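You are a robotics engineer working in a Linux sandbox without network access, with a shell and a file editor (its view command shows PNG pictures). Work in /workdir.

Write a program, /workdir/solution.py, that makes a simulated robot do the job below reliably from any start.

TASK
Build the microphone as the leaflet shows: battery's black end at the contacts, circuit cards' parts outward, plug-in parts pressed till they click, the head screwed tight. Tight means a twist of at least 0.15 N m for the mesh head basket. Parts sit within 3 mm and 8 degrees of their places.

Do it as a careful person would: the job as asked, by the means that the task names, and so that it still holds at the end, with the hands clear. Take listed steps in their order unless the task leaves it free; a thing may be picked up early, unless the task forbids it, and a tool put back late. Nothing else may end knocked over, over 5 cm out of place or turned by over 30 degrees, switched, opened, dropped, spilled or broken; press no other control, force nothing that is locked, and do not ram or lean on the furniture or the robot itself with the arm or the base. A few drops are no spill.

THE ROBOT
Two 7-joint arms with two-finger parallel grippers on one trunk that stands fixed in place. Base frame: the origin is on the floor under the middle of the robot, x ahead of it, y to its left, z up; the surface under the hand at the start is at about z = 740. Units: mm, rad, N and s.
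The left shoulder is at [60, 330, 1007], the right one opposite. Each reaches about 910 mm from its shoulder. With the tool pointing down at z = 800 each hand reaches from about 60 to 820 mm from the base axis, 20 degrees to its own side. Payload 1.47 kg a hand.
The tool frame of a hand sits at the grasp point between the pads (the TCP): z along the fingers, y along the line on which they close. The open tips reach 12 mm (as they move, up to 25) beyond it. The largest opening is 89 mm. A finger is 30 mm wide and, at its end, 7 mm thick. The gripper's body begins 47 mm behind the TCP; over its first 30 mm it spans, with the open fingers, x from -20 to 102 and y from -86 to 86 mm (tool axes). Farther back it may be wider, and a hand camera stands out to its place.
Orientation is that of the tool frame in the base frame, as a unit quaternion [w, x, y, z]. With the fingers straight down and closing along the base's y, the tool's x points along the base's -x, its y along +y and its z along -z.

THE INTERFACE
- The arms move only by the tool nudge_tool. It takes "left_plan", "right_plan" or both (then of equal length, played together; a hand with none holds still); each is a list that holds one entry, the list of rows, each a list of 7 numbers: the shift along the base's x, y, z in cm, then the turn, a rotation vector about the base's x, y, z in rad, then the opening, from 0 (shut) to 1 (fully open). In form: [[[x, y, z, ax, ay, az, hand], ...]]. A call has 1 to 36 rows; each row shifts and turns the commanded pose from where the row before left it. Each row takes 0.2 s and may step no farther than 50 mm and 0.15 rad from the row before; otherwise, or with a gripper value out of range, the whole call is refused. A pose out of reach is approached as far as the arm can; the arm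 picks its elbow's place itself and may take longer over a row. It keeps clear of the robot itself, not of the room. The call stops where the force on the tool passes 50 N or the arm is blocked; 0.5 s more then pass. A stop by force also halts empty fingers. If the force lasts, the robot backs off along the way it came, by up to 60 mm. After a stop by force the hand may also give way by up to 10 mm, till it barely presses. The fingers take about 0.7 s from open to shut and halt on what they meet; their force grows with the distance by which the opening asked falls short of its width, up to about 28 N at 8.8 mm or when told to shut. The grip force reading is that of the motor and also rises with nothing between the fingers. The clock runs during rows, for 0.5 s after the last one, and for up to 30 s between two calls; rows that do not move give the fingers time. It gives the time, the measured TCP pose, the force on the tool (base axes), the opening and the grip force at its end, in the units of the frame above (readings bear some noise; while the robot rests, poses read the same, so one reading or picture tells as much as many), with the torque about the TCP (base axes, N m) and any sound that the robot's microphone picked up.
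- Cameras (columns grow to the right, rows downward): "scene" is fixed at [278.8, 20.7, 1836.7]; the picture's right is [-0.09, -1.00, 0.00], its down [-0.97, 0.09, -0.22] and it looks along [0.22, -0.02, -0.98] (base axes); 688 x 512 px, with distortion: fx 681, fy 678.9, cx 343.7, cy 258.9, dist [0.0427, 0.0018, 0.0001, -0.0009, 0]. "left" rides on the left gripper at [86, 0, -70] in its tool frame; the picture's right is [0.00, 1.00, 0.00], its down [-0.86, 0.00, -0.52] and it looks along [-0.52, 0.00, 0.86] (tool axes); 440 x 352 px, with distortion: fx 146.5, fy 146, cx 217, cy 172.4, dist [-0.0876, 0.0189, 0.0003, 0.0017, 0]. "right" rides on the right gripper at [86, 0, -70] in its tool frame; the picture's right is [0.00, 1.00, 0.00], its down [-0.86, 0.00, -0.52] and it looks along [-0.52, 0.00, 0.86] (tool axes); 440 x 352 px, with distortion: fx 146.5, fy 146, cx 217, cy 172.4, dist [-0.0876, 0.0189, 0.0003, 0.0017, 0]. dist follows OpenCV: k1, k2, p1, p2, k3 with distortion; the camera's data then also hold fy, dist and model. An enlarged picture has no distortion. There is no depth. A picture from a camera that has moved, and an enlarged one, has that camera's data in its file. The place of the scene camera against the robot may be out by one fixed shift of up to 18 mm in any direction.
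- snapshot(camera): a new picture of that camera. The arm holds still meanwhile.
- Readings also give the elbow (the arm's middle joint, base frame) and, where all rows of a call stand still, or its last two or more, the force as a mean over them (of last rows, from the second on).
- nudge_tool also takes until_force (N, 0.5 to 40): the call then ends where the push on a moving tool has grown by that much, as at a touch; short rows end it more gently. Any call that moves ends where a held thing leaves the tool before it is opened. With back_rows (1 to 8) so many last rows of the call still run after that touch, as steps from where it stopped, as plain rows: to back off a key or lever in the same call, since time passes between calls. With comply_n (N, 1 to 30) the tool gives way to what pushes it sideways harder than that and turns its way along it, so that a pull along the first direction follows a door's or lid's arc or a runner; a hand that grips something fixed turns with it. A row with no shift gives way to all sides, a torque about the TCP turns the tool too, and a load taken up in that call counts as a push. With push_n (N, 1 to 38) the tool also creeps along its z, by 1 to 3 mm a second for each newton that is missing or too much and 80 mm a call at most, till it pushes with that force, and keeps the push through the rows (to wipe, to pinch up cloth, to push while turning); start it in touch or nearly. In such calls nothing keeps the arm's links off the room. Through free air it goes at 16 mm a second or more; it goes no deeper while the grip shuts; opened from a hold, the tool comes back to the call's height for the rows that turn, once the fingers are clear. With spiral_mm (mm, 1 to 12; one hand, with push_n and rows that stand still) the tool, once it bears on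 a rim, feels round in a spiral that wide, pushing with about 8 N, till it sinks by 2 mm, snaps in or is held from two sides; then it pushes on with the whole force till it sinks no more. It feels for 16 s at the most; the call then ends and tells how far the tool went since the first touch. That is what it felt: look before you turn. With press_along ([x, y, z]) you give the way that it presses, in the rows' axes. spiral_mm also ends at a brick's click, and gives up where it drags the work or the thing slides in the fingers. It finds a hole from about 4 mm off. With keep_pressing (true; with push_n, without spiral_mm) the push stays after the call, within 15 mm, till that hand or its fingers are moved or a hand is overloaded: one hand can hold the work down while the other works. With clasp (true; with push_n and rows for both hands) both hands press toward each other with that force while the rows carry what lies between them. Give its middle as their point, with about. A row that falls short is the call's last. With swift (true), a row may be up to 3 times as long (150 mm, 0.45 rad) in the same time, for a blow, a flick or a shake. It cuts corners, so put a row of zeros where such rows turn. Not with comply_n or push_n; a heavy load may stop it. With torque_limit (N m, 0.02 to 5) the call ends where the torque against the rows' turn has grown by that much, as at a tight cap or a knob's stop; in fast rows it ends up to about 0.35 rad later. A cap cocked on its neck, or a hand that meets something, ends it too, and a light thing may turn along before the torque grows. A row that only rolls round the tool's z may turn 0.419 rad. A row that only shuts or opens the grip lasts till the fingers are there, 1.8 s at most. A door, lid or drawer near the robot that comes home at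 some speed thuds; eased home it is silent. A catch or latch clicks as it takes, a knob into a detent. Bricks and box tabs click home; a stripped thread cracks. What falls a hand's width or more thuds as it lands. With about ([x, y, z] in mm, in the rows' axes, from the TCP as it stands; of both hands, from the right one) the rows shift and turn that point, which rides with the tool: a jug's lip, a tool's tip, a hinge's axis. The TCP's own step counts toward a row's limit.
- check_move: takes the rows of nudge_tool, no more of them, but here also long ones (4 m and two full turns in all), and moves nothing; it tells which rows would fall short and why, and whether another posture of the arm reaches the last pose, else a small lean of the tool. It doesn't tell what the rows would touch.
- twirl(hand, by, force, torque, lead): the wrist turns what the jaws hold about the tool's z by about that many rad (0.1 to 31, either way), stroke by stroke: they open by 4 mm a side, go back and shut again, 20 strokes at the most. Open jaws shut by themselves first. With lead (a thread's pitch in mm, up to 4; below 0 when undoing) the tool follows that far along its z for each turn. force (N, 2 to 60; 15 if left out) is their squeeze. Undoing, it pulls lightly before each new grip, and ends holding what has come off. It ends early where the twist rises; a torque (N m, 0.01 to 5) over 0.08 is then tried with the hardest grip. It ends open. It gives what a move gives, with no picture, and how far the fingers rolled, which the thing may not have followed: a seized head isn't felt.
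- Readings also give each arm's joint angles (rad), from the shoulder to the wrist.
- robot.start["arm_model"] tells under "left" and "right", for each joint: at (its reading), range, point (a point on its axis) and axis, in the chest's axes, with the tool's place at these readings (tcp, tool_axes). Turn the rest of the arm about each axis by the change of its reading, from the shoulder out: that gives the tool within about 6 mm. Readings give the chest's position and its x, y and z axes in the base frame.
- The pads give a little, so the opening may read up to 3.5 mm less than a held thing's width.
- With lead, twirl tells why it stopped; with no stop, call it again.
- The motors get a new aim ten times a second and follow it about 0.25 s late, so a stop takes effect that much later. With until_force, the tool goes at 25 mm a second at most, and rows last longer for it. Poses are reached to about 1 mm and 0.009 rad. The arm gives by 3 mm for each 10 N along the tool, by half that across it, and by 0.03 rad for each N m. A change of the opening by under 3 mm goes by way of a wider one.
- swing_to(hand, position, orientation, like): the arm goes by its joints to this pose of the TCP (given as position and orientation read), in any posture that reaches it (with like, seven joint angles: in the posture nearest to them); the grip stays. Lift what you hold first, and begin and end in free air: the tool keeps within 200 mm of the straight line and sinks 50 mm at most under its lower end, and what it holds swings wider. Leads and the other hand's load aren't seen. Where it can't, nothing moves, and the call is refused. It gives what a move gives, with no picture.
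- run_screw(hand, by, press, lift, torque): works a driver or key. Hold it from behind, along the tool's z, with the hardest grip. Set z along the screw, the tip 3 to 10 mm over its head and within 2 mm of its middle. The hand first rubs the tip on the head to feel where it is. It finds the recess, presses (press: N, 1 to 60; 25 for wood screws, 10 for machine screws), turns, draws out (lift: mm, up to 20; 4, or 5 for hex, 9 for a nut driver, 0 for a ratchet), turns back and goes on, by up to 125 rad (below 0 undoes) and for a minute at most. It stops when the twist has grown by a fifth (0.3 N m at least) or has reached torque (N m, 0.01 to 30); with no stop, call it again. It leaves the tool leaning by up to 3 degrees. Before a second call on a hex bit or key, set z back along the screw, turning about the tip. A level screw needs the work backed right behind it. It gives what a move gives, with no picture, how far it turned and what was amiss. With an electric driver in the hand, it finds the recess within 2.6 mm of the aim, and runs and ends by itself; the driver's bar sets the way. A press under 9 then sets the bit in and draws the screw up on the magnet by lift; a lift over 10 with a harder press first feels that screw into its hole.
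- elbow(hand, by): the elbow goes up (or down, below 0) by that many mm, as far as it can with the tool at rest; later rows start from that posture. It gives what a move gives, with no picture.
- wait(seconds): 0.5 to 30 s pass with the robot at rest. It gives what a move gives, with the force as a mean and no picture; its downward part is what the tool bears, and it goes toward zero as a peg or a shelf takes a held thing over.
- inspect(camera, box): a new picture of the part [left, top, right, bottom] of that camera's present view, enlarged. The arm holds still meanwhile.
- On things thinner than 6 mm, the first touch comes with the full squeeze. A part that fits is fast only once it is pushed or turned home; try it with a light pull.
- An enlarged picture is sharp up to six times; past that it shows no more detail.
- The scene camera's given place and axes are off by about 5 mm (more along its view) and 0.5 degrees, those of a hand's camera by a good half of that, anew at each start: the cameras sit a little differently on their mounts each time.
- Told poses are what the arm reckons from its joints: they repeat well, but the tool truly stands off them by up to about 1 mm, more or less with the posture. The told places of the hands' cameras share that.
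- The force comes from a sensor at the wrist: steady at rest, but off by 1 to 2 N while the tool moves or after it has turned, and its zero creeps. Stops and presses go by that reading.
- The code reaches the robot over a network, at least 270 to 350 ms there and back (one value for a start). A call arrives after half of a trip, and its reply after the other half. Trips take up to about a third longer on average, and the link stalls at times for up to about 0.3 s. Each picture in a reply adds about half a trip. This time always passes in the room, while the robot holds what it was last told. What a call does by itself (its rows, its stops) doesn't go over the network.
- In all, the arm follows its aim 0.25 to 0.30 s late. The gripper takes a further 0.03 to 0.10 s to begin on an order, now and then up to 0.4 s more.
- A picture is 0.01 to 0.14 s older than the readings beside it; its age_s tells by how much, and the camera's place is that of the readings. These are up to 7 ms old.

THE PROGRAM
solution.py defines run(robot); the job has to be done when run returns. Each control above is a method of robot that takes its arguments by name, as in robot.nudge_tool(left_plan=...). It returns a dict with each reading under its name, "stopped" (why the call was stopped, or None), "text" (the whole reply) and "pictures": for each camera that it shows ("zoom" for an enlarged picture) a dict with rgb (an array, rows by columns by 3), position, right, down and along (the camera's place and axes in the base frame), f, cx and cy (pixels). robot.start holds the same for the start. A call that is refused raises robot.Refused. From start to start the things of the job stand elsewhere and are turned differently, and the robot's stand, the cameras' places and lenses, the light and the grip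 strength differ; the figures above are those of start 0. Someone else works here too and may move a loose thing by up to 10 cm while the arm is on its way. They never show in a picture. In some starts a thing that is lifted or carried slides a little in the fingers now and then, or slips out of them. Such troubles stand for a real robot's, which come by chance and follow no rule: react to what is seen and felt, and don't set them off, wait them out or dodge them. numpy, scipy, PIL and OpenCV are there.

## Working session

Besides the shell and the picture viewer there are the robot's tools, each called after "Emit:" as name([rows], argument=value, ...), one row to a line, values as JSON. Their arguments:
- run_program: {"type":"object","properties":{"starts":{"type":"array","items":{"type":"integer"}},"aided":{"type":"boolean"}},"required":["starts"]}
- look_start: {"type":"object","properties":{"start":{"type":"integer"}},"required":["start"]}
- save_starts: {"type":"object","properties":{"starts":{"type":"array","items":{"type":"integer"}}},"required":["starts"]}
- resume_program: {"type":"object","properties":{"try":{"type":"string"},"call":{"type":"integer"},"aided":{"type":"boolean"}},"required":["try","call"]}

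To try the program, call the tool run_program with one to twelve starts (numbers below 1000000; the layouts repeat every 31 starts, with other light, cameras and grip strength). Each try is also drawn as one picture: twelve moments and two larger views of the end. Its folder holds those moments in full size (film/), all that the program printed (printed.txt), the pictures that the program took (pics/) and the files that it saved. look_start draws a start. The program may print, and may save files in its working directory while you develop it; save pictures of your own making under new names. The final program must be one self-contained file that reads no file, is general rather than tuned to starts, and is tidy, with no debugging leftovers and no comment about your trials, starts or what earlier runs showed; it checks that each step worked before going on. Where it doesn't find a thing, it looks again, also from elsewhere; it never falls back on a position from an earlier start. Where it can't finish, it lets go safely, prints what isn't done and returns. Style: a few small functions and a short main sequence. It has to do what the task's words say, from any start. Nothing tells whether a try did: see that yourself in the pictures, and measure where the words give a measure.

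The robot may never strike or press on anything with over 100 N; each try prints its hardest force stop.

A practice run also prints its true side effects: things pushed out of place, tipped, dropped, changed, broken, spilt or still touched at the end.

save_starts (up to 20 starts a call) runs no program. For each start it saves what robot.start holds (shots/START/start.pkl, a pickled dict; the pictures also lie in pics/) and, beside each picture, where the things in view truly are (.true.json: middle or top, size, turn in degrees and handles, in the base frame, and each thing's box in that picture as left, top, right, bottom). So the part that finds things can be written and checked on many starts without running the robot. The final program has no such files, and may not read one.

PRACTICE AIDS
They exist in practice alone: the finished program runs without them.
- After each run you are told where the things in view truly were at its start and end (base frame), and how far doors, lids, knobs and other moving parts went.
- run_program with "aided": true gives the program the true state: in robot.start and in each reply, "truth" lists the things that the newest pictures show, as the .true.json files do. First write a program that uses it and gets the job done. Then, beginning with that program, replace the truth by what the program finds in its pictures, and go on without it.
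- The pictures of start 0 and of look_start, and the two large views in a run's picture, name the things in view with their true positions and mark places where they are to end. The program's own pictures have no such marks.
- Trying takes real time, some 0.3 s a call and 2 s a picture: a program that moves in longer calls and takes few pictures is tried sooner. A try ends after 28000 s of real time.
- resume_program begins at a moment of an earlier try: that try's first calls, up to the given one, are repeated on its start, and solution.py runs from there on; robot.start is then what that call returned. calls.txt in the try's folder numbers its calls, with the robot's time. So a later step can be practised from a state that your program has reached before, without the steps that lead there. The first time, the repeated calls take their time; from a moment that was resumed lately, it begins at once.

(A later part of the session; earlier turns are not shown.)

```bash
cd /workdir && cat src/e_arm.py src/f_hand.py
```

```text
# ---------------------------------------------------------------- the arms

DOWN = pose(rotation=np.diag([-1.0, 1.0, -1.0]))
CAMERA = pose((86.2, 0, -70), np.array([[0, 1, 0], [-0.856, 0, -0.517], [-0.517, 0, 0.856]]).T)
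WIDE = 88.8


def tip(opening):
    """How far the finger tips reach beyond the grasp point."""
    return np.sqrt(55 ** 2 - (opening / 2 - 8.5) ** 2) - 30


def balls(xs, ys, zs, radius):
    return [(*centre, radius) for centre in itertools.product(xs, ys, zs)]


def finger_balls(opening):
    """The fingers and their links as rows of centre and radius, in the tool's frame."""
    half, end = opening / 2, tip(opening)
    knuckle = np.array([np.interp(opening, (0, 53, WIDE), v) for v in ((52, 70, 81), (-45, -52, -67))])
    rows = balls(np.linspace(-13, 13, 7), [half + 3.2], end - np.array([3.2, 9]), 3.2)
    rows += balls((-13, 13), [half + 3.2], end - np.linspace(14, 37, 6), 3.2)
    rows += balls([0], [half + 6.5], end - np.linspace(15, 35, 4), 6.5)
    rows += balls((-7, 7), [half + 12], [end - 46], 8)
    for share in (0.33, 0.66, 1):
        y, z = (1 - share) * np.array([half + 12, end - 46]) + share * knuckle
        rows.append((0, y, z, 9))
    return np.vstack([rows, np.array(rows) * [1, -1, 1, 1]])


BODY_BALLS = np.array(balls((-12, 3, 19), np.linspace(-41, 41, 6), [-59], 13) + balls([3], (-26, 0, 26), (-80, -105), 31)
                      + balls([0], (-15, 15), [-135], 39) + balls([0], [0], (-170, -200, -230), 40)
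                      + balls([-44], [0], (-92, -110), 22) + [(91, 0, -82, 26), (65, 0, -106, 14)])


def hand_balls(opening):
    return np.vstack([finger_balls(opening), BODY_BALLS])


@functools.cache
def hand_shape(opening):
    """What of a hand shows in its own camera."""
    half, end = opening / 2, tip(opening)
    pads = [box(34, 8.5, end - 42, end + 1, y=side * (half + 3.4)) for side in (-1, 1)]
    ribs = [box(30, 30, -50, end - 35, y=side * (half + 16)) for side in (-1, 1)]
    ribs += [box(18, 9, end - 42, end - 7, y=side * (half + 10)) for side in (-1, 1)]
    return Shape(*[Piece("black", corners) for corners in pads + ribs + [box(56, 108, -70, -46, x=4)]])


def finger_shape(opening):
    """The pads and their plates, true to size."""
    def plate(width, radius, y0, y1, z0, z1):
        ends = [wheel(2 * radius, y0, y1, z1 - radius, side * (width / 2 - radius)) for side in (-1, 1)]
        return np.vstack([*ends, box(width, abs(y1 - y0), z0, z0 + 1, y=(y0 + y1) / 2)])

    half, end = opening / 2, tip(opening)
    return Shape(*[Piece("black", corners) for side in (-1, 1) for corners in (
        plate(29, 1.2, side * half, side * (half + 2), end - 37.9, end - 0.75),
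        plate(31.8, 3, side * (half + 2), side * (half + 6.9), end - 39, end))])


class Linkage:
    """An arm's joints."""
    EASY = np.array([0, 0.2, 0, 1.7, 0, 1.1, 0])

    def __init__(self, model, chest):
        self.at, self.axes = np.array(model["at"]), unit(np.array(model["axis"]))
        self.points = np.array(model["point"]) + chest
        self.tool = pose(np.array(model["tcp"]) + chest, Rotation.from_matrix(np.array(model["tool_axes"]).T).as_matrix())
        self.low, self.high = np.array(model["range"]).T + [[0.14], [-0.14]]
        self.low[3], self.low[6], self.high[6] = 0.68, self.low[6] + 0.22, self.high[6] - 0.22
        self.shoulder = self.points[0]

    def forward(self, q):
        """For rows of joint angles: the tool's poses, and the joints' points and axes."""
        T, points, axes = np.tile(np.eye(4), (len(q), 1, 1)), [], []
        for point, axis, change in zip(self.points, self.axes, (q - self.at).T):
            points.append(T[:, :3, :3] @ point + T[:, :3, 3])
            axes.append(T[:, :3, :3] @ axis)
            step = np.tile(np.eye(4), (len(q), 1, 1))
            step[:, :3, :3] = Rotation.from_rotvec(change[:, None] * axis).as_matrix()
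            step[:, :3, 3] = point - step[:, :3, :3] @ point
            T = T @ step
        return T @ self.tool, np.stack(points, axis=1), np.stack(axes, axis=1)

    def solve(self, goals, near=None):
        """Easy joint angles for these poses, sought from the given ones if any, and which of them get there."""
        goals = np.asarray(goals)
        if near is None:
            out = goals[:, :3, 3] - 200 * goals[:, :3, 2] - self.shoulder
            q = np.tile(self.EASY, (len(goals), 1))
            q[:, 0] = np.arctan2(out[:, 1], out[:, 0]) * self.axes[0, 2]
        else:
            q = np.broadcast_to(near, (len(goals), 7)).copy()
        for count in range(45):
            T, points, axes = self.forward(q)
            twist = Rotation.from_matrix(goals[:, :3, :3] @ T[:, :3, :3].transpose(0, 2, 1)).as_rotvec()
            error = np.c_[(goals[:, :3, 3] - T[:, :3, 3]) / 300, twist]
            J = np.concatenate([np.cross(axes, T[:, None, :3, 3] - points) / 300, axes], axis=2).transpose(0, 2, 1)
            if near is None and count == 0:
                q[:, 6] += np.sum(twist * axes[:, 6], axis=1)
                continue
            ease = -0.3 * q * [0, 0, 1, 0, 0.3, 0, 0] * (count <= 25)
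            J = J * np.where(((q <= self.low) | (q >= self.high)) & (count % 3 > 0), 0.05, 1)[:, None]
            rest = (error - (J @ ease[..., None])[..., 0])[..., None]
            step = ease + (J.transpose(0, 2, 1) @ np.linalg.solve(J @ J.transpose(0, 2, 1) + 0.002 * np.eye(6), rest))[..., 0]
            q += step * np.minimum(1, 0.5 / np.abs(step).max(axis=1, initial=1e-9))[:, None]
            if near is None and count < 25:
                q[:, 6] = (q[:, 6] + np.pi) % (2 * np.pi) - np.pi
            q = np.clip(q, self.low, self.high)
            if norm(error).max() < 1e-3 and np.abs(step).max() < 0.01:
                break
        return q, norm(error) < 0.004

    def strain(self, q):
        """How near to their limits these postures are: 0 when easy, about 1 at a limit."""
        gap = np.minimum(q - self.low, self.high - q)
        return (np.clip(1 - gap / 0.45, 0, 1) ** 2).sum(axis=-1)

    def link_balls(self, points):
        """Balls along the forearm and wrist, for rows of joint points."""
        elbow, wrist = points[:, 3], points[:, 5]
        centres = np.stack([wrist + share * (elbow - wrist) for share in (0, 0.15, 0.3, 0.5, 0.7, 1)], axis=1)
        return np.concatenate([centres, np.full((*centres.shape[:2], 1), 66.0)], axis=2)


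# Shifts in the tool's frame for a second look, the best first.
ASIDE = [(-80, 0, -10), (-75, 0, -45), (-40, 55, -20), (-40, -55, -20), (-60, 0, -80), (0, 60, -30), (0, -60, -30),
         (50, 0, -30), (0, 0, -60)]


class Space:
    """The room that the things leave free."""

    def __init__(self, things, mat):
        self.floor = Floor(mat)
        self.tree = cKDTree(np.vstack([place(thing.pose, thing.shape.points) for thing in things]))

    def above(self, spheres):
        """The least gap between each set of balls and the mat or table."""
        centres, radii = spheres[..., :3], spheres[..., 3]
        return (centres[..., 2] - radii - self.floor.height(centres, radii + 1)).min(axis=-1)

    def beside(self, spheres, enough=25.0):
        """The least gap between each set of balls and the things, up to enough."""
        centres, radii = spheres[..., :3], spheres[..., 3]
        gaps = np.empty(radii.shape)
        for group in (radii < 10, radii >= 10):
            if group.any():
                reach = radii[group].max() + enough
                gaps[group] = self.tree.query(centres[group], distance_upper_bound=reach)[0] - radii[group]
        return np.minimum(gaps.min(axis=-1), enough)

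    def gap(self, spheres, enough=25.0):
        return np.minimum(self.above(spheres), self.beside(spheres, enough))


def carried(poses, spheres):
    """The balls, given in the tool's frame, at each of the tool's poses."""
    poses = np.asarray(poses)
    centres = np.einsum("nij,kj->nki", poses[:, :3, :3], spheres[:, :3]) + poses[:, None, :3, 3]
    return np.concatenate([centres, np.broadcast_to(spheres[:, 3:], (*centres.shape[:2], 1))], axis=2)


def between(A, B, step):
    """Poses on the straight way from A to B, at most step mm and 0.1 rad apart."""
    change = difference(A, B)
    count = int(np.ceil(max(norm(change[:3]) / step, norm(change[3:]) / 0.1, 1e-6)))
    return [nudged(A, change * k / count) for k in range(1, count + 1)]


def lens_matrix(f, centre):
    return np.array([[f, 0, centre[0]], [0, f, centre[1]], [0, 0, 1]])


def camera_pose(picture):
    axes = np.c_[picture["right"], picture["down"], picture["along"]]
    return pose(picture["position"], Rotation.from_matrix(axes).as_matrix())


class Hand:
    """One arm with its gripper and camera."""

    def __init__(self, robot, name):
        self.robot, self.name = robot, name
        self.side = 1 if name == "left" else -1
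        self.arm = Linkage(robot.start["arm_model"][name], np.array(robot.start["chest position"]))
        self.lens = robot.start["pictures"][name]
        self.mount = CAMERA
        self.load = self.grasp = self.white = None
        self.asked = WIDE
        self.note(robot.start)
        self.aim = self.pose

    def note(self, reply):
        w, *xyz = reply[self.name + "_orientation"]
        self.pose = pose(reply[self.name + "_position"], Rotation.from_quat([*xyz, w]).as_matrix())
        self.joints = np.array(reply[self.name + "_joint angles"])
        self.opening = reply[self.name + "_opening"]
        self.force = np.array(reply[self.name + "_wrist_force"])
        self.reply = reply
        if self.load:
            self.load.pose = self.pose @ self.grasp
        return reply

    def call(self, control, **arguments):
        """Any control that moves this hand to a pose of its own choosing."""
        reply = self.note(getattr(self.robot, control)(hand=self.name, **arguments))
        self.aim = self.pose
        return reply

    def glide(self, poses, **options):
        """Moves through these poses; tells whether the last one was reached without a stop."""
        for first in range(0, len(poses), 36):
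            chunk, rows = poses[first:first + 36], []
            for A, B in zip([self.aim, *chunk], chunk):
                change = difference(A, B)
                rows.append([*map(float, change[:3] / 10), *map(float, change[3:]), float(self.asked / WIDE)])
            reply = self.note(self.robot.nudge_tool(**{self.name + "_plan": [rows]}, **options))
            miss = difference(self.pose, chunk[-1])
            self.aim = self.pose if reply["stopped"] or norm(miss[:3]) > 2 or norm(miss[3:]) > 0.02 else chunk[-1]
            if reply["stopped"] or norm(miss[:3]) > 8 or norm(miss[3:]) > 0.06:
                return False
        return True

    def line(self, goal, step=25.0, **options):
        return self.glide(between(self.aim, goal, step), **options)

    def arrive(self, goal, point, way):
        """Comes to goal from 8 mm back along way, so that this point of the tool is off by little across it."""
        offset = np.zeros(3)
        for _ in range(4):
            if not self.glide(between(self.aim, shifted(goal, offset - 8 * way), 12) + [shifted(goal, offset)]):
                raise Setback("the %s hand did not get to its place: %s" % (self.name, self.reply["stopped"]))
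            miss = place(goal, point) - place(self.pose, point)
            miss -= way * (miss @ way)
            log('   arrive miss', miss) #DEV
            if norm(miss) < 0.35:
                break
            offset += miss

    def push(self, force, **options):
        """Presses straight down."""
        self.glide([self.aim] * 8, push_n=float(force), press_along=[0, 0, -1], **options)
        log('   push', force, options, self.reply['text'][:300] if options else '', self.force) #DEV
        self.aim = self.pose

    def grip(self, opening):
        self.asked = float(np.clip(opening, 0, WIDE))
        self.glide([self.aim])

    def balls(self):
        """The hand with what it holds."""
        if not self.load:
            return np.vstack([hand_balls(self.opening), finger_balls(self.asked)])
        points = place(self.grasp, self.load.shape.skin[::5, :3])
        return np.vstack([hand_balls(self.opening), np.c_[points, np.zeros(len(points))]])

    def route(self, space, goal):
        """A free way in joint space to the posture goal, as rows of joint angles; None if there is none."""
        spheres, arm = self.balls(), self.arm

        def gaps(q):
            poses, points, _ = arm.forward(q)
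            near_self = norm(poses[:, :2, 3] - arm.shoulder[:2]) - 150
            return np.minimum(near_self, space.gap(np.concatenate([carried(poses, spheres), arm.link_balls(points)], axis=1)))

        def raised(q, lift):
            T = arm.forward(q[None])[0][0]
            inward = unit((arm.shoulder - T[:3, 3]) * [1, 1, 0])
            options, ok = arm.solve([shifted(T, lift * (Z + share * inward)) for share in (0, 0.3, 0.6, 1)], q)
            return options[ok.argmax()]

        ends = np.array([arm.solve([self.pose], self.joints)[0][0], goal])
        end_gaps, end_places = gaps(ends), arm.forward(ends)[0][:, :3, 3]
        lifts = [(0, 0), (0, 50), (50, 0), (50, 50), (110, 40), (40, 110), (110, 110), (180, 60), (60, 180), (180, 180),
                 (250, 120), (120, 250), (260, 260)]
        for detour, (first, last) in itertools.product((False, True), lifts):
            stops = [ends[0], raised(ends[0], first), raised(ends[1], last), ends[1]]
            if detour:
                stops.insert(2, np.r_[(stops[1][0] + stops[2][0]) / 2, -0.4, 0, 2.0, 0, 1.5, (stops[1][6] + stops[2][6]) / 2])
            way = np.vstack([np.linspace(a, b, int(np.abs((b - a) / [1, 1, 1, 1, 2, 2, 3]).max() / 0.02) + 2)
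                             for a, b in zip(stops, stops[1:])])
            from_ends = norm(arm.forward(way)[0][:, None, :3, 3] - end_places)
            needed = np.minimum(18, (np.minimum(end_gaps, 18) - 3 + 0.15 * from_ends).min(axis=1))
            if np.all(gaps(way[::4]) >= needed[::4]) and np.all(gaps(way) >= needed):
                log('   route', detour, first, last, ends[0], ends[1]) #DEV
                return way
        return None

    def travel(self, space, goal, like=None):
        """Goes round the things to the pose goal, in an easy posture or in one like this."""
        (joints,), (reached,) = self.arm.solve([goal], like)
        way = self.route(space, joints) if reached else None
        if way is None:
            raise Setback("no free way for the %s hand" % self.name)
        poses = self.arm.forward(way)[0]
        start, end = difference(poses[0], self.aim), difference(poses[-1], goal)
        poses = [nudged(T, start + share * (end - start)) for T, share in zip(poses, np.linspace(0, 1, len(way)))]
        speed = 0.75 if self.load else 1.0
        cost = [max(norm(change[:3]) / 42, norm(change[3:]) / 0.13, np.abs(b - a).max() / 0.16) / speed
                for change, a, b in zip(map(difference, poses, poses[1:]), way, way[1:])]
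        spent = np.r_[0, np.cumsum(cost)]
        marks = np.interp(np.linspace(0, spent[-1], int(spent[-1]) + 2)[1:], spent, np.arange(len(way)))
        rows = [nudged(poses[k], (mark - k) * difference(poses[k], poses[k + 1]))
                for mark, k in zip(marks, np.minimum(marks.astype(int), len(way) - 2))]
        done = self.glide(rows)
        log('   went', len(rows), self.joints, 'wrist off' if np.abs(self.joints - joints)[4:].max() > 0.8 else '') #DEV
        if not done:
            if self.reply["stopped"]:
                raise Setback("the %s hand was stopped on its way: %s" % (self.name, self.reply["stopped"]))
            self.swing(goal, joints)

    def swing(self, goal, joints=None):
        joints = self.arm.solve([goal])[0][0] if joints is None else joints
        x, y, z, w = Rotation.from_matrix(goal[:3, :3]).as_quat()
        try:
            self.call("swing_to", position=goal[:3, 3].tolist(), orientation=[w, x, y, z], like=joints.tolist())
        except self.robot.Refused as refusal:
            raise Setback("the %s hand does not get there: %s" % (self.name, refusal))

    def pixels(self, points):
        """Where points show in the camera's plain picture."""
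        local, (k1, k2, *_) = place(inverse(self.pose @ self.mount), points), self.lens["dist"]
        flat = local[..., :2] / np.maximum(local[..., 2:], 1.0)
        off = np.minimum(np.sum(flat ** 2, axis=-1, keepdims=True), 3)
        return np.array([self.lens["cx"], self.lens["cy"]]) + self.lens["f"] * flat * (1 + k1 * off + k2 * off ** 2)

    def zoom(self, middle, half):
        """The enlarged view of a box of the plain picture."""
        size = np.array(self.lens["rgb"].shape[1::-1])
        half = np.minimum(half * size / size[1], size / 2)
        middle = np.clip(middle, half, size - half)
        corners = [int(round(v)) for v in (*(middle - half), *(middle + half))]
        picture = self.robot.inspect(camera=self.name, box=corners)["pictures"]["zoom"]
        self.pose = pose(self.pose[:3, 3], camera_pose(picture)[:3, :3] @ CAMERA[:3, :3].T)
        view = View(picture["rgb"], self.pose @ self.mount, picture["f"], (picture["cx"], picture["cy"]), self.pose,
                    self.opening)
        if self.load:
            view.blockers.append((self.load.shape, self.pose @ self.grasp))
        return view

    def view(self, points, margin=10.0):
        """An enlarged view that shows these points."""
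        uv = self.pixels(np.vstack([points + margin * way for way in (X, -X, Y, -Y)]))
        low, high = uv.min(axis=0), uv.max(axis=0)
        return self.zoom((low + high) / 2, max(29.0, *((high - low) / [2.5, 2])))

    def two_views(self, space, stand, joints, *point_sets):
        """Views of each set of points, first from beside stand and then from stand itself."""
        options = np.array([stand @ pose(shift) for shift in ASIDE] + [stand])
        postures, ok = self.arm.solve(options, joints)
        free = np.flatnonzero(ok[:-1] & (space.gap(carried(options[:-1], self.balls())) > 14))
        views = []
        for k in (*free[:1], -1):
            self.travel(space, options[k], postures[k])
            views.append([self.view(points) for points in point_sets])
        return list(zip(*views))

    def overview(self, low, high):
        """The table between two corners (x, y) as seen from here, pieced together from enlarged views."""
        eye, scale = (self.pose @ self.mount)[:3, 3], 1.6
        camera, f = pose(eye, -np.array([Y, X, Z])), scale * (eye[2] - TABLE)
        centre, size = scale * (high - eye[:2])[::-1], (scale * (high - low)).astype(int)[::-1]

        def laid(view):
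            warp = lens_matrix(f, centre) @ camera[:3, :3].T @ view.camera[:3, :3]
            warp = warp @ np.linalg.inv(lens_matrix(view.f, view.centre))
            whole = cv2.warpPerspective(np.ones(view.rgb.shape[:2], np.float32), warp, size) > 0.999
            return cv2.warpPerspective(view.rgb, warp, size).astype(np.float32), whole

        uv = self.pixels(np.array([(x, y, TABLE) for x, y in itertools.product(*np.linspace(low, high, 30).T)]))
        uv = np.clip(uv, 0, self.lens["rgb"].shape[1::-1])
        span = np.ptp(uv, axis=0)
        counts = np.ceil(span / [80, 63]).astype(int)
        plain = self.zoom(np.zeros(2), np.inf)
        wide, _ = laid(plain)
        canvas = wide.copy()
        for cell in itertools.product(*map(range, counts)):
            middle = uv.min(axis=0) + (np.array(cell) + 0.5) * span / counts
            if np.any(np.all(np.abs(uv - middle) < span / counts / 2, axis=1)):
                tile, whole = laid(self.zoom(middle, 35.0))
                lit = whole & (wide[..., 1] > 0.8 * np.median(wide[whole, 1]))
                canvas[whole] = tile[whole] * np.median((wide[lit] + 1) / (tile[lit] + 1))
        view = View(np.minimum(canvas, 255).astype(np.uint8), camera, f, centre, self.pose, self.opening)
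        view.blockers = plain.blockers
        return view
```

```bash
cd /workdir && cat src/g_plan.py src/h_bench.py
```

```text
# ---------------------------------------------------------------- choosing a grip

# Grips that differ only in where the pads lie: the tool's poses in the part's frame, how poorly
# each holds, and the part's width there.
Grips = namedtuple("Grips", "poses costs width")
# A place for the tool, with the arm's joints and the fingers' opening there.
Stand = namedtuple("Stand", "cost pose joints opening")
Plan = namedtuple("Plan", "cost hand grip width take put")


def likenesses(kind):
    """The turns that leave a part as it is."""
    count = PARTS[kind].turns or 24
    turns = [turn(Z, 360 * k / count) for k in range(count)]
    if kind in REVERSIBLE:
        turns += [T @ pose(2 * SHAPES[kind].centre) @ turn(X, 180) for T in turns]
    return np.array(turns)


def nearest_likeness(kind, T, reference):
    """The pose that looks like T and is turned least from reference."""
    options = T @ likenesses(kind)
    T = options[np.einsum("nij,ij->n", options[:, :3, :3], reference[:3, :3]).argmax()]
    return T if PARTS[kind].turns else T @ turn(Z, heading(T[:3, :3].T @ reference[:3, 0]))


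def pad_cost(part, patch, forward, aside, end):
    """How poorly a pad holds this patch when it points forward and its end lies there."""
    inward = np.c_[(end - patch) @ forward, 16 - np.abs((patch - end) @ aside), 36 - (end - patch) @ forward].min(axis=1)
    held = patch[inward > 0]
    if len(held) < 2 or inward.max() < 3:
        return np.inf
    spread = np.sqrt(held.var(axis=0).sum()) + 1
    lever = norm(held.mean(axis=0) - [0, part.middle])
    off_middle = (held.mean(axis=0) - end) @ aside
    return (2.5 / spread) ** 2 + (5.5 / inward.max()) ** 2 + part.weight * lever / spread / 5 + (off_middle / 12) ** 2


@functools.cache
def grips(kind):
    """The ways to hold a part, by pinch and lean of the tool."""
    part, tree, found = PARTS[kind], cKDTree(SHAPES[kind].points), []
    for pinch, lean in itertools.product(part.pinches, np.arange(-105, 106, 15)):
        patch = np.array(list(itertools.product(*[np.linspace(a, b, int((b - a) / 1.5) + 1) for a, b in pinch[2:]])))
        forward, aside = turn(X, lean)[1:3, 1:3] @ [0, -1], turn(X, lean)[1:3, 1]
        spheres, span = hand_balls(pinch.width + 0.8), max(8, np.ptp(patch @ aside) / 2 - 6)
        options = []
        for depth, offset in itertools.product((4, 5, 6, 7.5, 9, 12, 16, 22, 30, 38, 46), np.linspace(-span, span, 5)):
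            end = ((patch @ forward).min() + depth) * forward + ((patch @ aside).mean() + offset) * aside
            options.append((pad_cost(part, patch, forward, aside, end) + pinch_cost(lean), end - tip(pinch.width) * forward))
        for side in (1, -1) if part.turns == 1 else (1,):
            poses = np.array([turn(Z, pinch.heading) @ pose((0, *middle)) @ turn(X, lean) @ turn(Z, 90 * side) @ DOWN
                              for _, middle in options])
            costs = np.array([cost for cost, _ in options])
            gaps = tree.query(carried(poses, spheres)[..., :3], distance_upper_bound=50)[0] - spheres[:, 3]
            fine = (costs < 8) & (gaps.min(axis=1) > -0.2) & (gaps[:, -len(BODY_BALLS):].min(axis=1) > 6)
            if fine.any():
                found.append(Grips(poses[fine], costs[fine], pinch.width))
    return found


def pinch_cost(lean):
    return 0.25 * np.radians(lean) ** 2


def room_costs(space, poses, width, opening):
    """How cramped a hand is at each of these poses, shut and open, and on its way back from there."""
    fingers = carried(poses, np.vstack([finger_balls(width), finger_balls(opening)]))
    body = carried(poses, BODY_BALLS)
    costs, low = np.full(len(poses), np.inf), space.above(fingers)
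    clear = (low > 0.3) & (space.above(body) > 8)
    if clear.any():
        back = np.c_[-poses[clear, :3, 2], np.zeros(clear.sum())][:, None]
        near = np.minimum(space.beside(fingers[clear], 6), space.beside(fingers[clear, 1::2] + 25 * back, 6))
        wide = np.min([space.beside(body[clear] + way, 20) for way in (0, 50 * back, 100 * back, [0, 0, 45, 0])], axis=0)
        cost = 2 * (1 - near / 6) ** 2 + 2 * (1 - wide / 20) ** 2 + 2 * np.clip(1 - low[clear] / 3, 0, 1) ** 2
        costs[clear] = np.where((near > 0.3) & (wide > 5), cost, np.inf)
    return costs


def reach_costs(hand, space, poses, lift):
    """How strained the arm is at each of these poses and at that lift above them; and its joints."""
    costs, joints = np.full(len(poses), np.inf), np.zeros((len(poses), 7))
    slope = np.arccos(np.clip(-poses[:, 2, 2], -1, 1))
    tried = np.flatnonzero((norm(poses[:, :3, 3] - 150 * poses[:, :3, 2] - hand.arm.shoulder) < 800) & (slope < 1.85))
    if len(tried):
        joints[tried], ok = hand.arm.solve(poses[tried])
        tried = tried[ok]
    if len(tried):
        raised, ok = hand.arm.solve(pose(lift * Z) @ poses[tried], joints[tried])
        gap = space.gap(hand.arm.link_balls(hand.arm.forward(joints[tried])[1]))
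        strain = hand.arm.strain(joints[tried]) + hand.arm.strain(raised) / 2
        across = (np.maximum(-hand.side * poses[tried, 1, 3], 0) / 350) ** 2
        costs[tried] = np.where(ok & (gap > 5), strain + across + 1 - gap / 25 + 0.4 * slope[tried] ** 2, np.inf)
    return costs, joints


class Site:
    """Where a hand is to take or put a part: the poses that the part may have there, and the room round it."""

    def __init__(self, space, poses, lift, openings):
        self.space, self.poses, self.lift, self.openings = space, np.asarray(poses), lift, openings

    def reach(self, hand, families):
        """For each family of grips (row) and pose of the part (column) the cost of reaching there."""
        middles = np.array([family.poses[family.costs.argmin()] for family in families])
        costs, _ = reach_costs(hand, self.space, (self.poses[None] @ middles[:, None]).reshape(-1, 4, 4), self.lift)
        return costs.reshape(len(families), -1)

    def room(self, family, reach):
        """For each grip of a family the least cost here, and the tool's pose and the opening for it."""
        columns = [k for k in np.argsort(reach)[:12] if reach[k] < reach.min() + 2]
        poses = self.poses[columns][None] @ family.poses[:, None]
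        openings = [min(family.width + extra, WIDE) for extra in self.openings]
        costs = np.stack([room_costs(self.space, poses.reshape(-1, 4, 4), family.width, opening).reshape(poses.shape[:2])
                          + reach[columns] + 0.7 * k for k, opening in enumerate(openings)], axis=2)
        column, opening = np.unravel_index(costs.reshape(len(poses), -1).argmin(axis=1), costs.shape[1:])
        return costs.min(axis=(1, 2)), poses[np.arange(len(poses)), column], np.array(openings)[opening]

    def stand(self, hand, cost, T, opening):
        reach, joints = reach_costs(hand, self.space, T[None], self.lift)
        return Stand(cost, T, joints[0], opening) if np.isfinite(reach[0]) else None


def best_plan(hands, families, sites):
    """The hand and grip that serve these sites best, with a stand at each; None if there is none."""
    ranked, best = [], None
    for hand in hands:
        reaches = [site.reach(hand, families) for site in sites]
        for family, *rows in zip(families, *reaches):
            ranked.append((family.costs.min() + sum(row.min() for row in rows), hand, family, rows))
    for bound, hand, family, rows in sorted((entry for entry in ranked if np.isfinite(entry[0])), key=lambda entry: entry[0]):
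        if best and bound + 0.6 * (best.cost - ranked_bound) + 0.1 >= best.cost:
            break
        rooms = [site.room(family, row) for site, row in zip(sites, rows)]
        totals = family.costs + sum(room[0] for room in rooms)
        k = totals.argmin()
        if totals[k] < (best.cost if best else np.inf):
            stands = [site.stand(hand, *(column[k] for column in room)) for site, room in zip(sites, rooms)]
            if all(stands):
                best, ranked_bound = Plan(totals[k], hand, family.poses[k], family.width, stands[0], stands[-1]), bound
    return best




# ---------------------------------------------------------------- keeping track of the bench

STATIONS = [(460, 240), (540, 420), (380, 170), (580, 220)]  # where the hands look from, each on its side


def station_pose(hand, number):
    x, y = STATIONS[number % len(STATIONS)]
    return pose((x, y * hand.side, 1200)) @ turn(Y, -15) @ turn(Z, 180) @ DOWN


def overview(hand):
    ys = sorted([-140 * hand.side, 690 * hand.side])
    view = hand.overview(np.array([225, ys[0]]), np.array([970, ys[1]]))
    dumpview(view, 'over_%s_%d' % (hand.name, CALLS[0])) #DEV
    return view


class Bench:
    """The hands, and what is known of the things on the table."""

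    def __init__(self, robot):
        self.hands = [Hand(robot, name) for name in ("left", "right")]
        self.base, self.holders, self.leaflet = Thing("base"), Thing("holders"), Thing("leaflet")
        self.loose = [Thing(step.kind) for step in STEPS]
        self.in_holders = {}
        for kind, T in HELD:
            self.in_holders[next(part for part in self.loose if part.kind == kind and part not in self.in_holders)] = T
        self.parked, self.surveys = set(), 0

    @property
    def mat(self):
        return self.holders.pose

    @property
    def floor(self):
        return Floor(self.mat, self.base.pose)

    def things(self, *without):
        """All that stands on the table in a known place."""
        without = [*without, *[hand.load for hand in self.hands]]
        return [thing for thing in (self.base, self.holders, self.leaflet, *self.loose)
                if thing.pose is not None and thing not in without]

    def space(self, *without):
        return Space(self.things(*without), self.mat)

    def others(self, *without):
        return [(thing.shape, thing.pose) for thing in self.things(*without)]

    def park(self, hand, space=None):
        if hand not in self.parked:
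            hand.travel(space or self.space(), pose((190, 620 * hand.side, 1130)) @ turn(Z, 180 + 65 * hand.side) @ DOWN)
            self.parked.add(hand)

    def use(self, hand, space=None):
        """Takes the other hand out of this one's way."""
        self.park(self.hands[hand is self.hands[0]], space)
        self.parked.discard(hand)
        return hand

    def sights(self, hand_views, point, *without):
        """Sights in which all things but these are struck out."""
        sights = [Sight(view, hand.white, point, self.base.pose) for hand, view in hand_views]
        for sight, thing in itertools.product(sights, self.things(*without)):
            sight.cover(thing.shape.pieces[thing is self.base:], thing.pose)
        return sights

    def find_base(self, hand_views):
        """Finds the desk base anew in overviews."""
        plain = Thing("base")
        sights = [Sight(view, hand.white, self.mat[:3, 3]) for hand, view in hand_views]
        for sight in sights:
            sight.keep_to_table()
            sight.cover(self.leaflet.shape.pieces, self.leaflet.pose)
        find_parts([plain], sights, Floor(self.mat))
        log('base found', plain.quality, shortpose(plain.pose)) #DEV
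        if plain.quality < 0.4:
            raise Setback("the desk base is not to be seen")
        self.base.pose = plain.pose

    def first_look(self):
        """Finds the mat, the leaflet and the desk base from high above."""
        for number in range(len(STATIONS)):
            try:
                for hand in self.hands:
                    hand.swing(station_pose(hand, number))
                hand_views = [(hand, overview(hand)) for hand in self.hands]
                for hand, view in hand_views:
                    hand.white = mat_tint(view)
                sights = [Sight(view, hand.white, view.eye * [1, 1, 0] + TABLE * Z) for hand, view in hand_views]
                self.set_mat(find_mat(sights))
                self.leaflet.pose = find_leaflet(sights, self.mat)
                self.find_base(hand_views)
                return hand_views
            except Setback as setback:
                print(setback)
        raise Setback("the kit is not to be seen")

    def set_mat(self, T):
        self.holders.pose = T
        for part, place_on_mat in self.in_holders.items():
            part.pose = T @ place_on_mat

    def calibrate(self, hand, first_view):
        """Finds how the hand's camera sits, from the fingers and from views of the desk base or the holders."""
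        space = Space(self.things(), shifted(self.mat, 112 * Z))
        self.use(hand, space)
        target, middle = self.base, place(self.base.pose, TOP * Z)
        if norm((middle - hand.arm.shoulder)[:2]) > 700:
            target, middle = self.holders, place(self.mat, (-290 * hand.side * np.sign(-self.mat[1, 0]), 50, 10))
        out, views = heading(middle - hand.arm.shoulder), [first_view]
        for yaw, rise in ((90, 58), (180, 75), (270, 58)):
            level = turn(Z, out + yaw * hand.side) @ DOWN
            eye = middle + (np.cos(np.radians(rise)) * level[:3, 0] / np.sin(np.radians(rise)) + Z) * (980 - middle[2])
            tools = [turn(turn(Z, out)[:3, 1], -lean) @ level for lean in (rise // 5, 25, 40)]
            tools = np.array([shifted(T, eye - place(T, CAMERA[:3, 3])) for T in tools])
            postures, ok = hand.arm.solve(tools)
            for k in np.flatnonzero(ok & (space.gap(carried(tools, hand.balls())) > 10))[:1]:
                hand.travel(space, tools[k], postures[k])
                views.append(hand.view(middle[None], 125))
                dumpview(views[-1], 'calib_%d' % CALLS[0]) #DEV
        T, correction = fit_mount(target.shape, target.pose, views, finger_shape(hand.opening))
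        hand.mount = nudged(hand.mount, correction)
        log('calib', hand.name, target.kind, len(views), shortpose(T), correction * [1, 1, 1, 57, 57, 57]) #DEV
        if target is self.base:
            self.base.pose = T
        self.park(hand, space)

    def survey(self):
        """Looks the whole bench over, each time from other places, and finds the loose parts."""
        for hand in sorted(self.hands, key=lambda hand: hand in self.parked):
            hand.travel(Space(self.things(), shifted(self.mat, 112 * Z)), station_pose(hand, self.surveys))
        self.parked.clear()
        self.surveys += 1
        self.read_overviews([(hand, overview(hand)) for hand in self.hands])

    def read_overviews(self, hand_views):
        views, level = [view for _, view in hand_views], trust((5, 5, 0.01), (0.002, 0.002, 1))
        self.set_mat(fit(MAT_WITH_HOLDERS, self.mat, views, level, self.others(self.holders), 4.0))
        self.leaflet.pose = fit(self.leaflet.shape, self.leaflet.pose, views, level, reach=4.0)
        fits = [(fit(self.base.shape, self.base.pose, [view], level, reach=4.0), view) for view in views]
        share = max(support(self.base.shape, T, [view])[0] for T, view in fits)
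        log('survey base %.2f' % share, 'mat', shortpose(self.mat)) #DEV
        if share < 0.45:
            self.find_base(hand_views)
        parts = [part for part in self.loose if part not in (*self.in_holders, *[hand.load for hand in self.hands])]
        sights = self.sights(hand_views, self.mat[:3, 3], *parts)
        for sight in sights:
            sight.keep_to_table()
        find_parts(parts, sights, self.floor)
        log('survey', ' '.join('%s %.2f%s' % (p.kind, p.quality, offtruth(p)) for p in parts)) #DEV

    def examine(self, hand, part, views):
        """Finds a part exactly in close views."""
        near = [thing for thing in self.things(part) if thing in self.loose
                and norm(thing.centre - part.centre) < thing.shape.radius + part.shape.radius + 25]
        for thing in near:
            thing.pose = fit(thing.shape, thing.pose, views, trust(1.5, 2), self.others(thing), 2.0)
        sights, others = self.sights([(hand, view) for view in views], part.centre, part), self.others(part)
        if part in self.in_holders:
            poses = [fit(part.shape, part.pose, views, trust((3, 3, 0.7), (2, 2, 1)), others, 4.0)]
        else:
            poses = [rest_fit(part.kind, part.pose, views, self.floor, others)]
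            poses += search(part.kind, part.centre, sights, self.floor, others, 5)
        guesses = [judge(part.shape, T, sights, others) for T in poses]
        best = max(guesses, key=lambda guess: guess.score)
        log('examine', part.kind, ['%.0f/%.2f' % (g.score, g.quality) for g in guesses], shortpose(best.pose), difference(part.pose, nearest_likeness(part.kind, best.pose, part.pose), part.shape.centre) * [1, 1, 1, 57, 57, 57]) #DEV
        for v in views: dumpview(v, 'exam_%d_%d' % (CALLS[0], views.index(v)), kind=part.kind, T=best.pose, T0=part.pose, white=hand.white, mat=self.mat, base=self.base.pose, things=[(t.kind, t.pose) for t in self.things(part)]) #DEV
        if best.quality < 0.2 and support(part.shape, best.pose, views, others)[0] < 0.45:
            self.lose(part)
            raise Setback("the %s is not where it was seen" % part.kind)
        part.pose = nearest_likeness(part.kind, best.pose, part.pose)

    def refit_base(self, wide_views, close_views):
        """Finds the desk base exactly, most of all where the close views show it."""
        shape, others = self.base.shape, self.others(self.base)
        T = fit(shape, self.base.pose, wide_views, trust((4, 4, 0.7), (0.15, 0.15, 2)), others, 4.0)
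        share = support(shape, T, wide_views, others)[0]
        log('refit base', share, difference(self.base.pose, T) * [1, 1, 1, 57, 57, 57]) #DEV
        if share < 0.4:
            raise Setback("the desk base is not where it was seen")
        self.base.pose = fit(shape, T, close_views, trust((0.6, 0.6, 0.4), (0.03, 0.03, 0.1)), others, 1.0)
        log('    local', support(shape, self.base.pose, close_views, others), difference(T, self.base.pose)[:3], shortpose(self.base.pose)) #DEV
        for v in close_views: dumpview(v, 'site_%d_%d' % (CALLS[0], close_views.index(v)), T=self.base.pose, blockers=[b[1] for b in v.blockers], built=BUILT[:]) #DEV

    def lose(self, part):
        part.pose = None
        self.in_holders.pop(part, None)

    def build_in(self, part, seat):
        BUILT.append((part.kind, seat)) #DEV
        self.loose.remove(part)
        self.base.shape = Shape(*self.base.shape.pieces, *[piece.moved(seat) for piece in part.shape.pieces])
```

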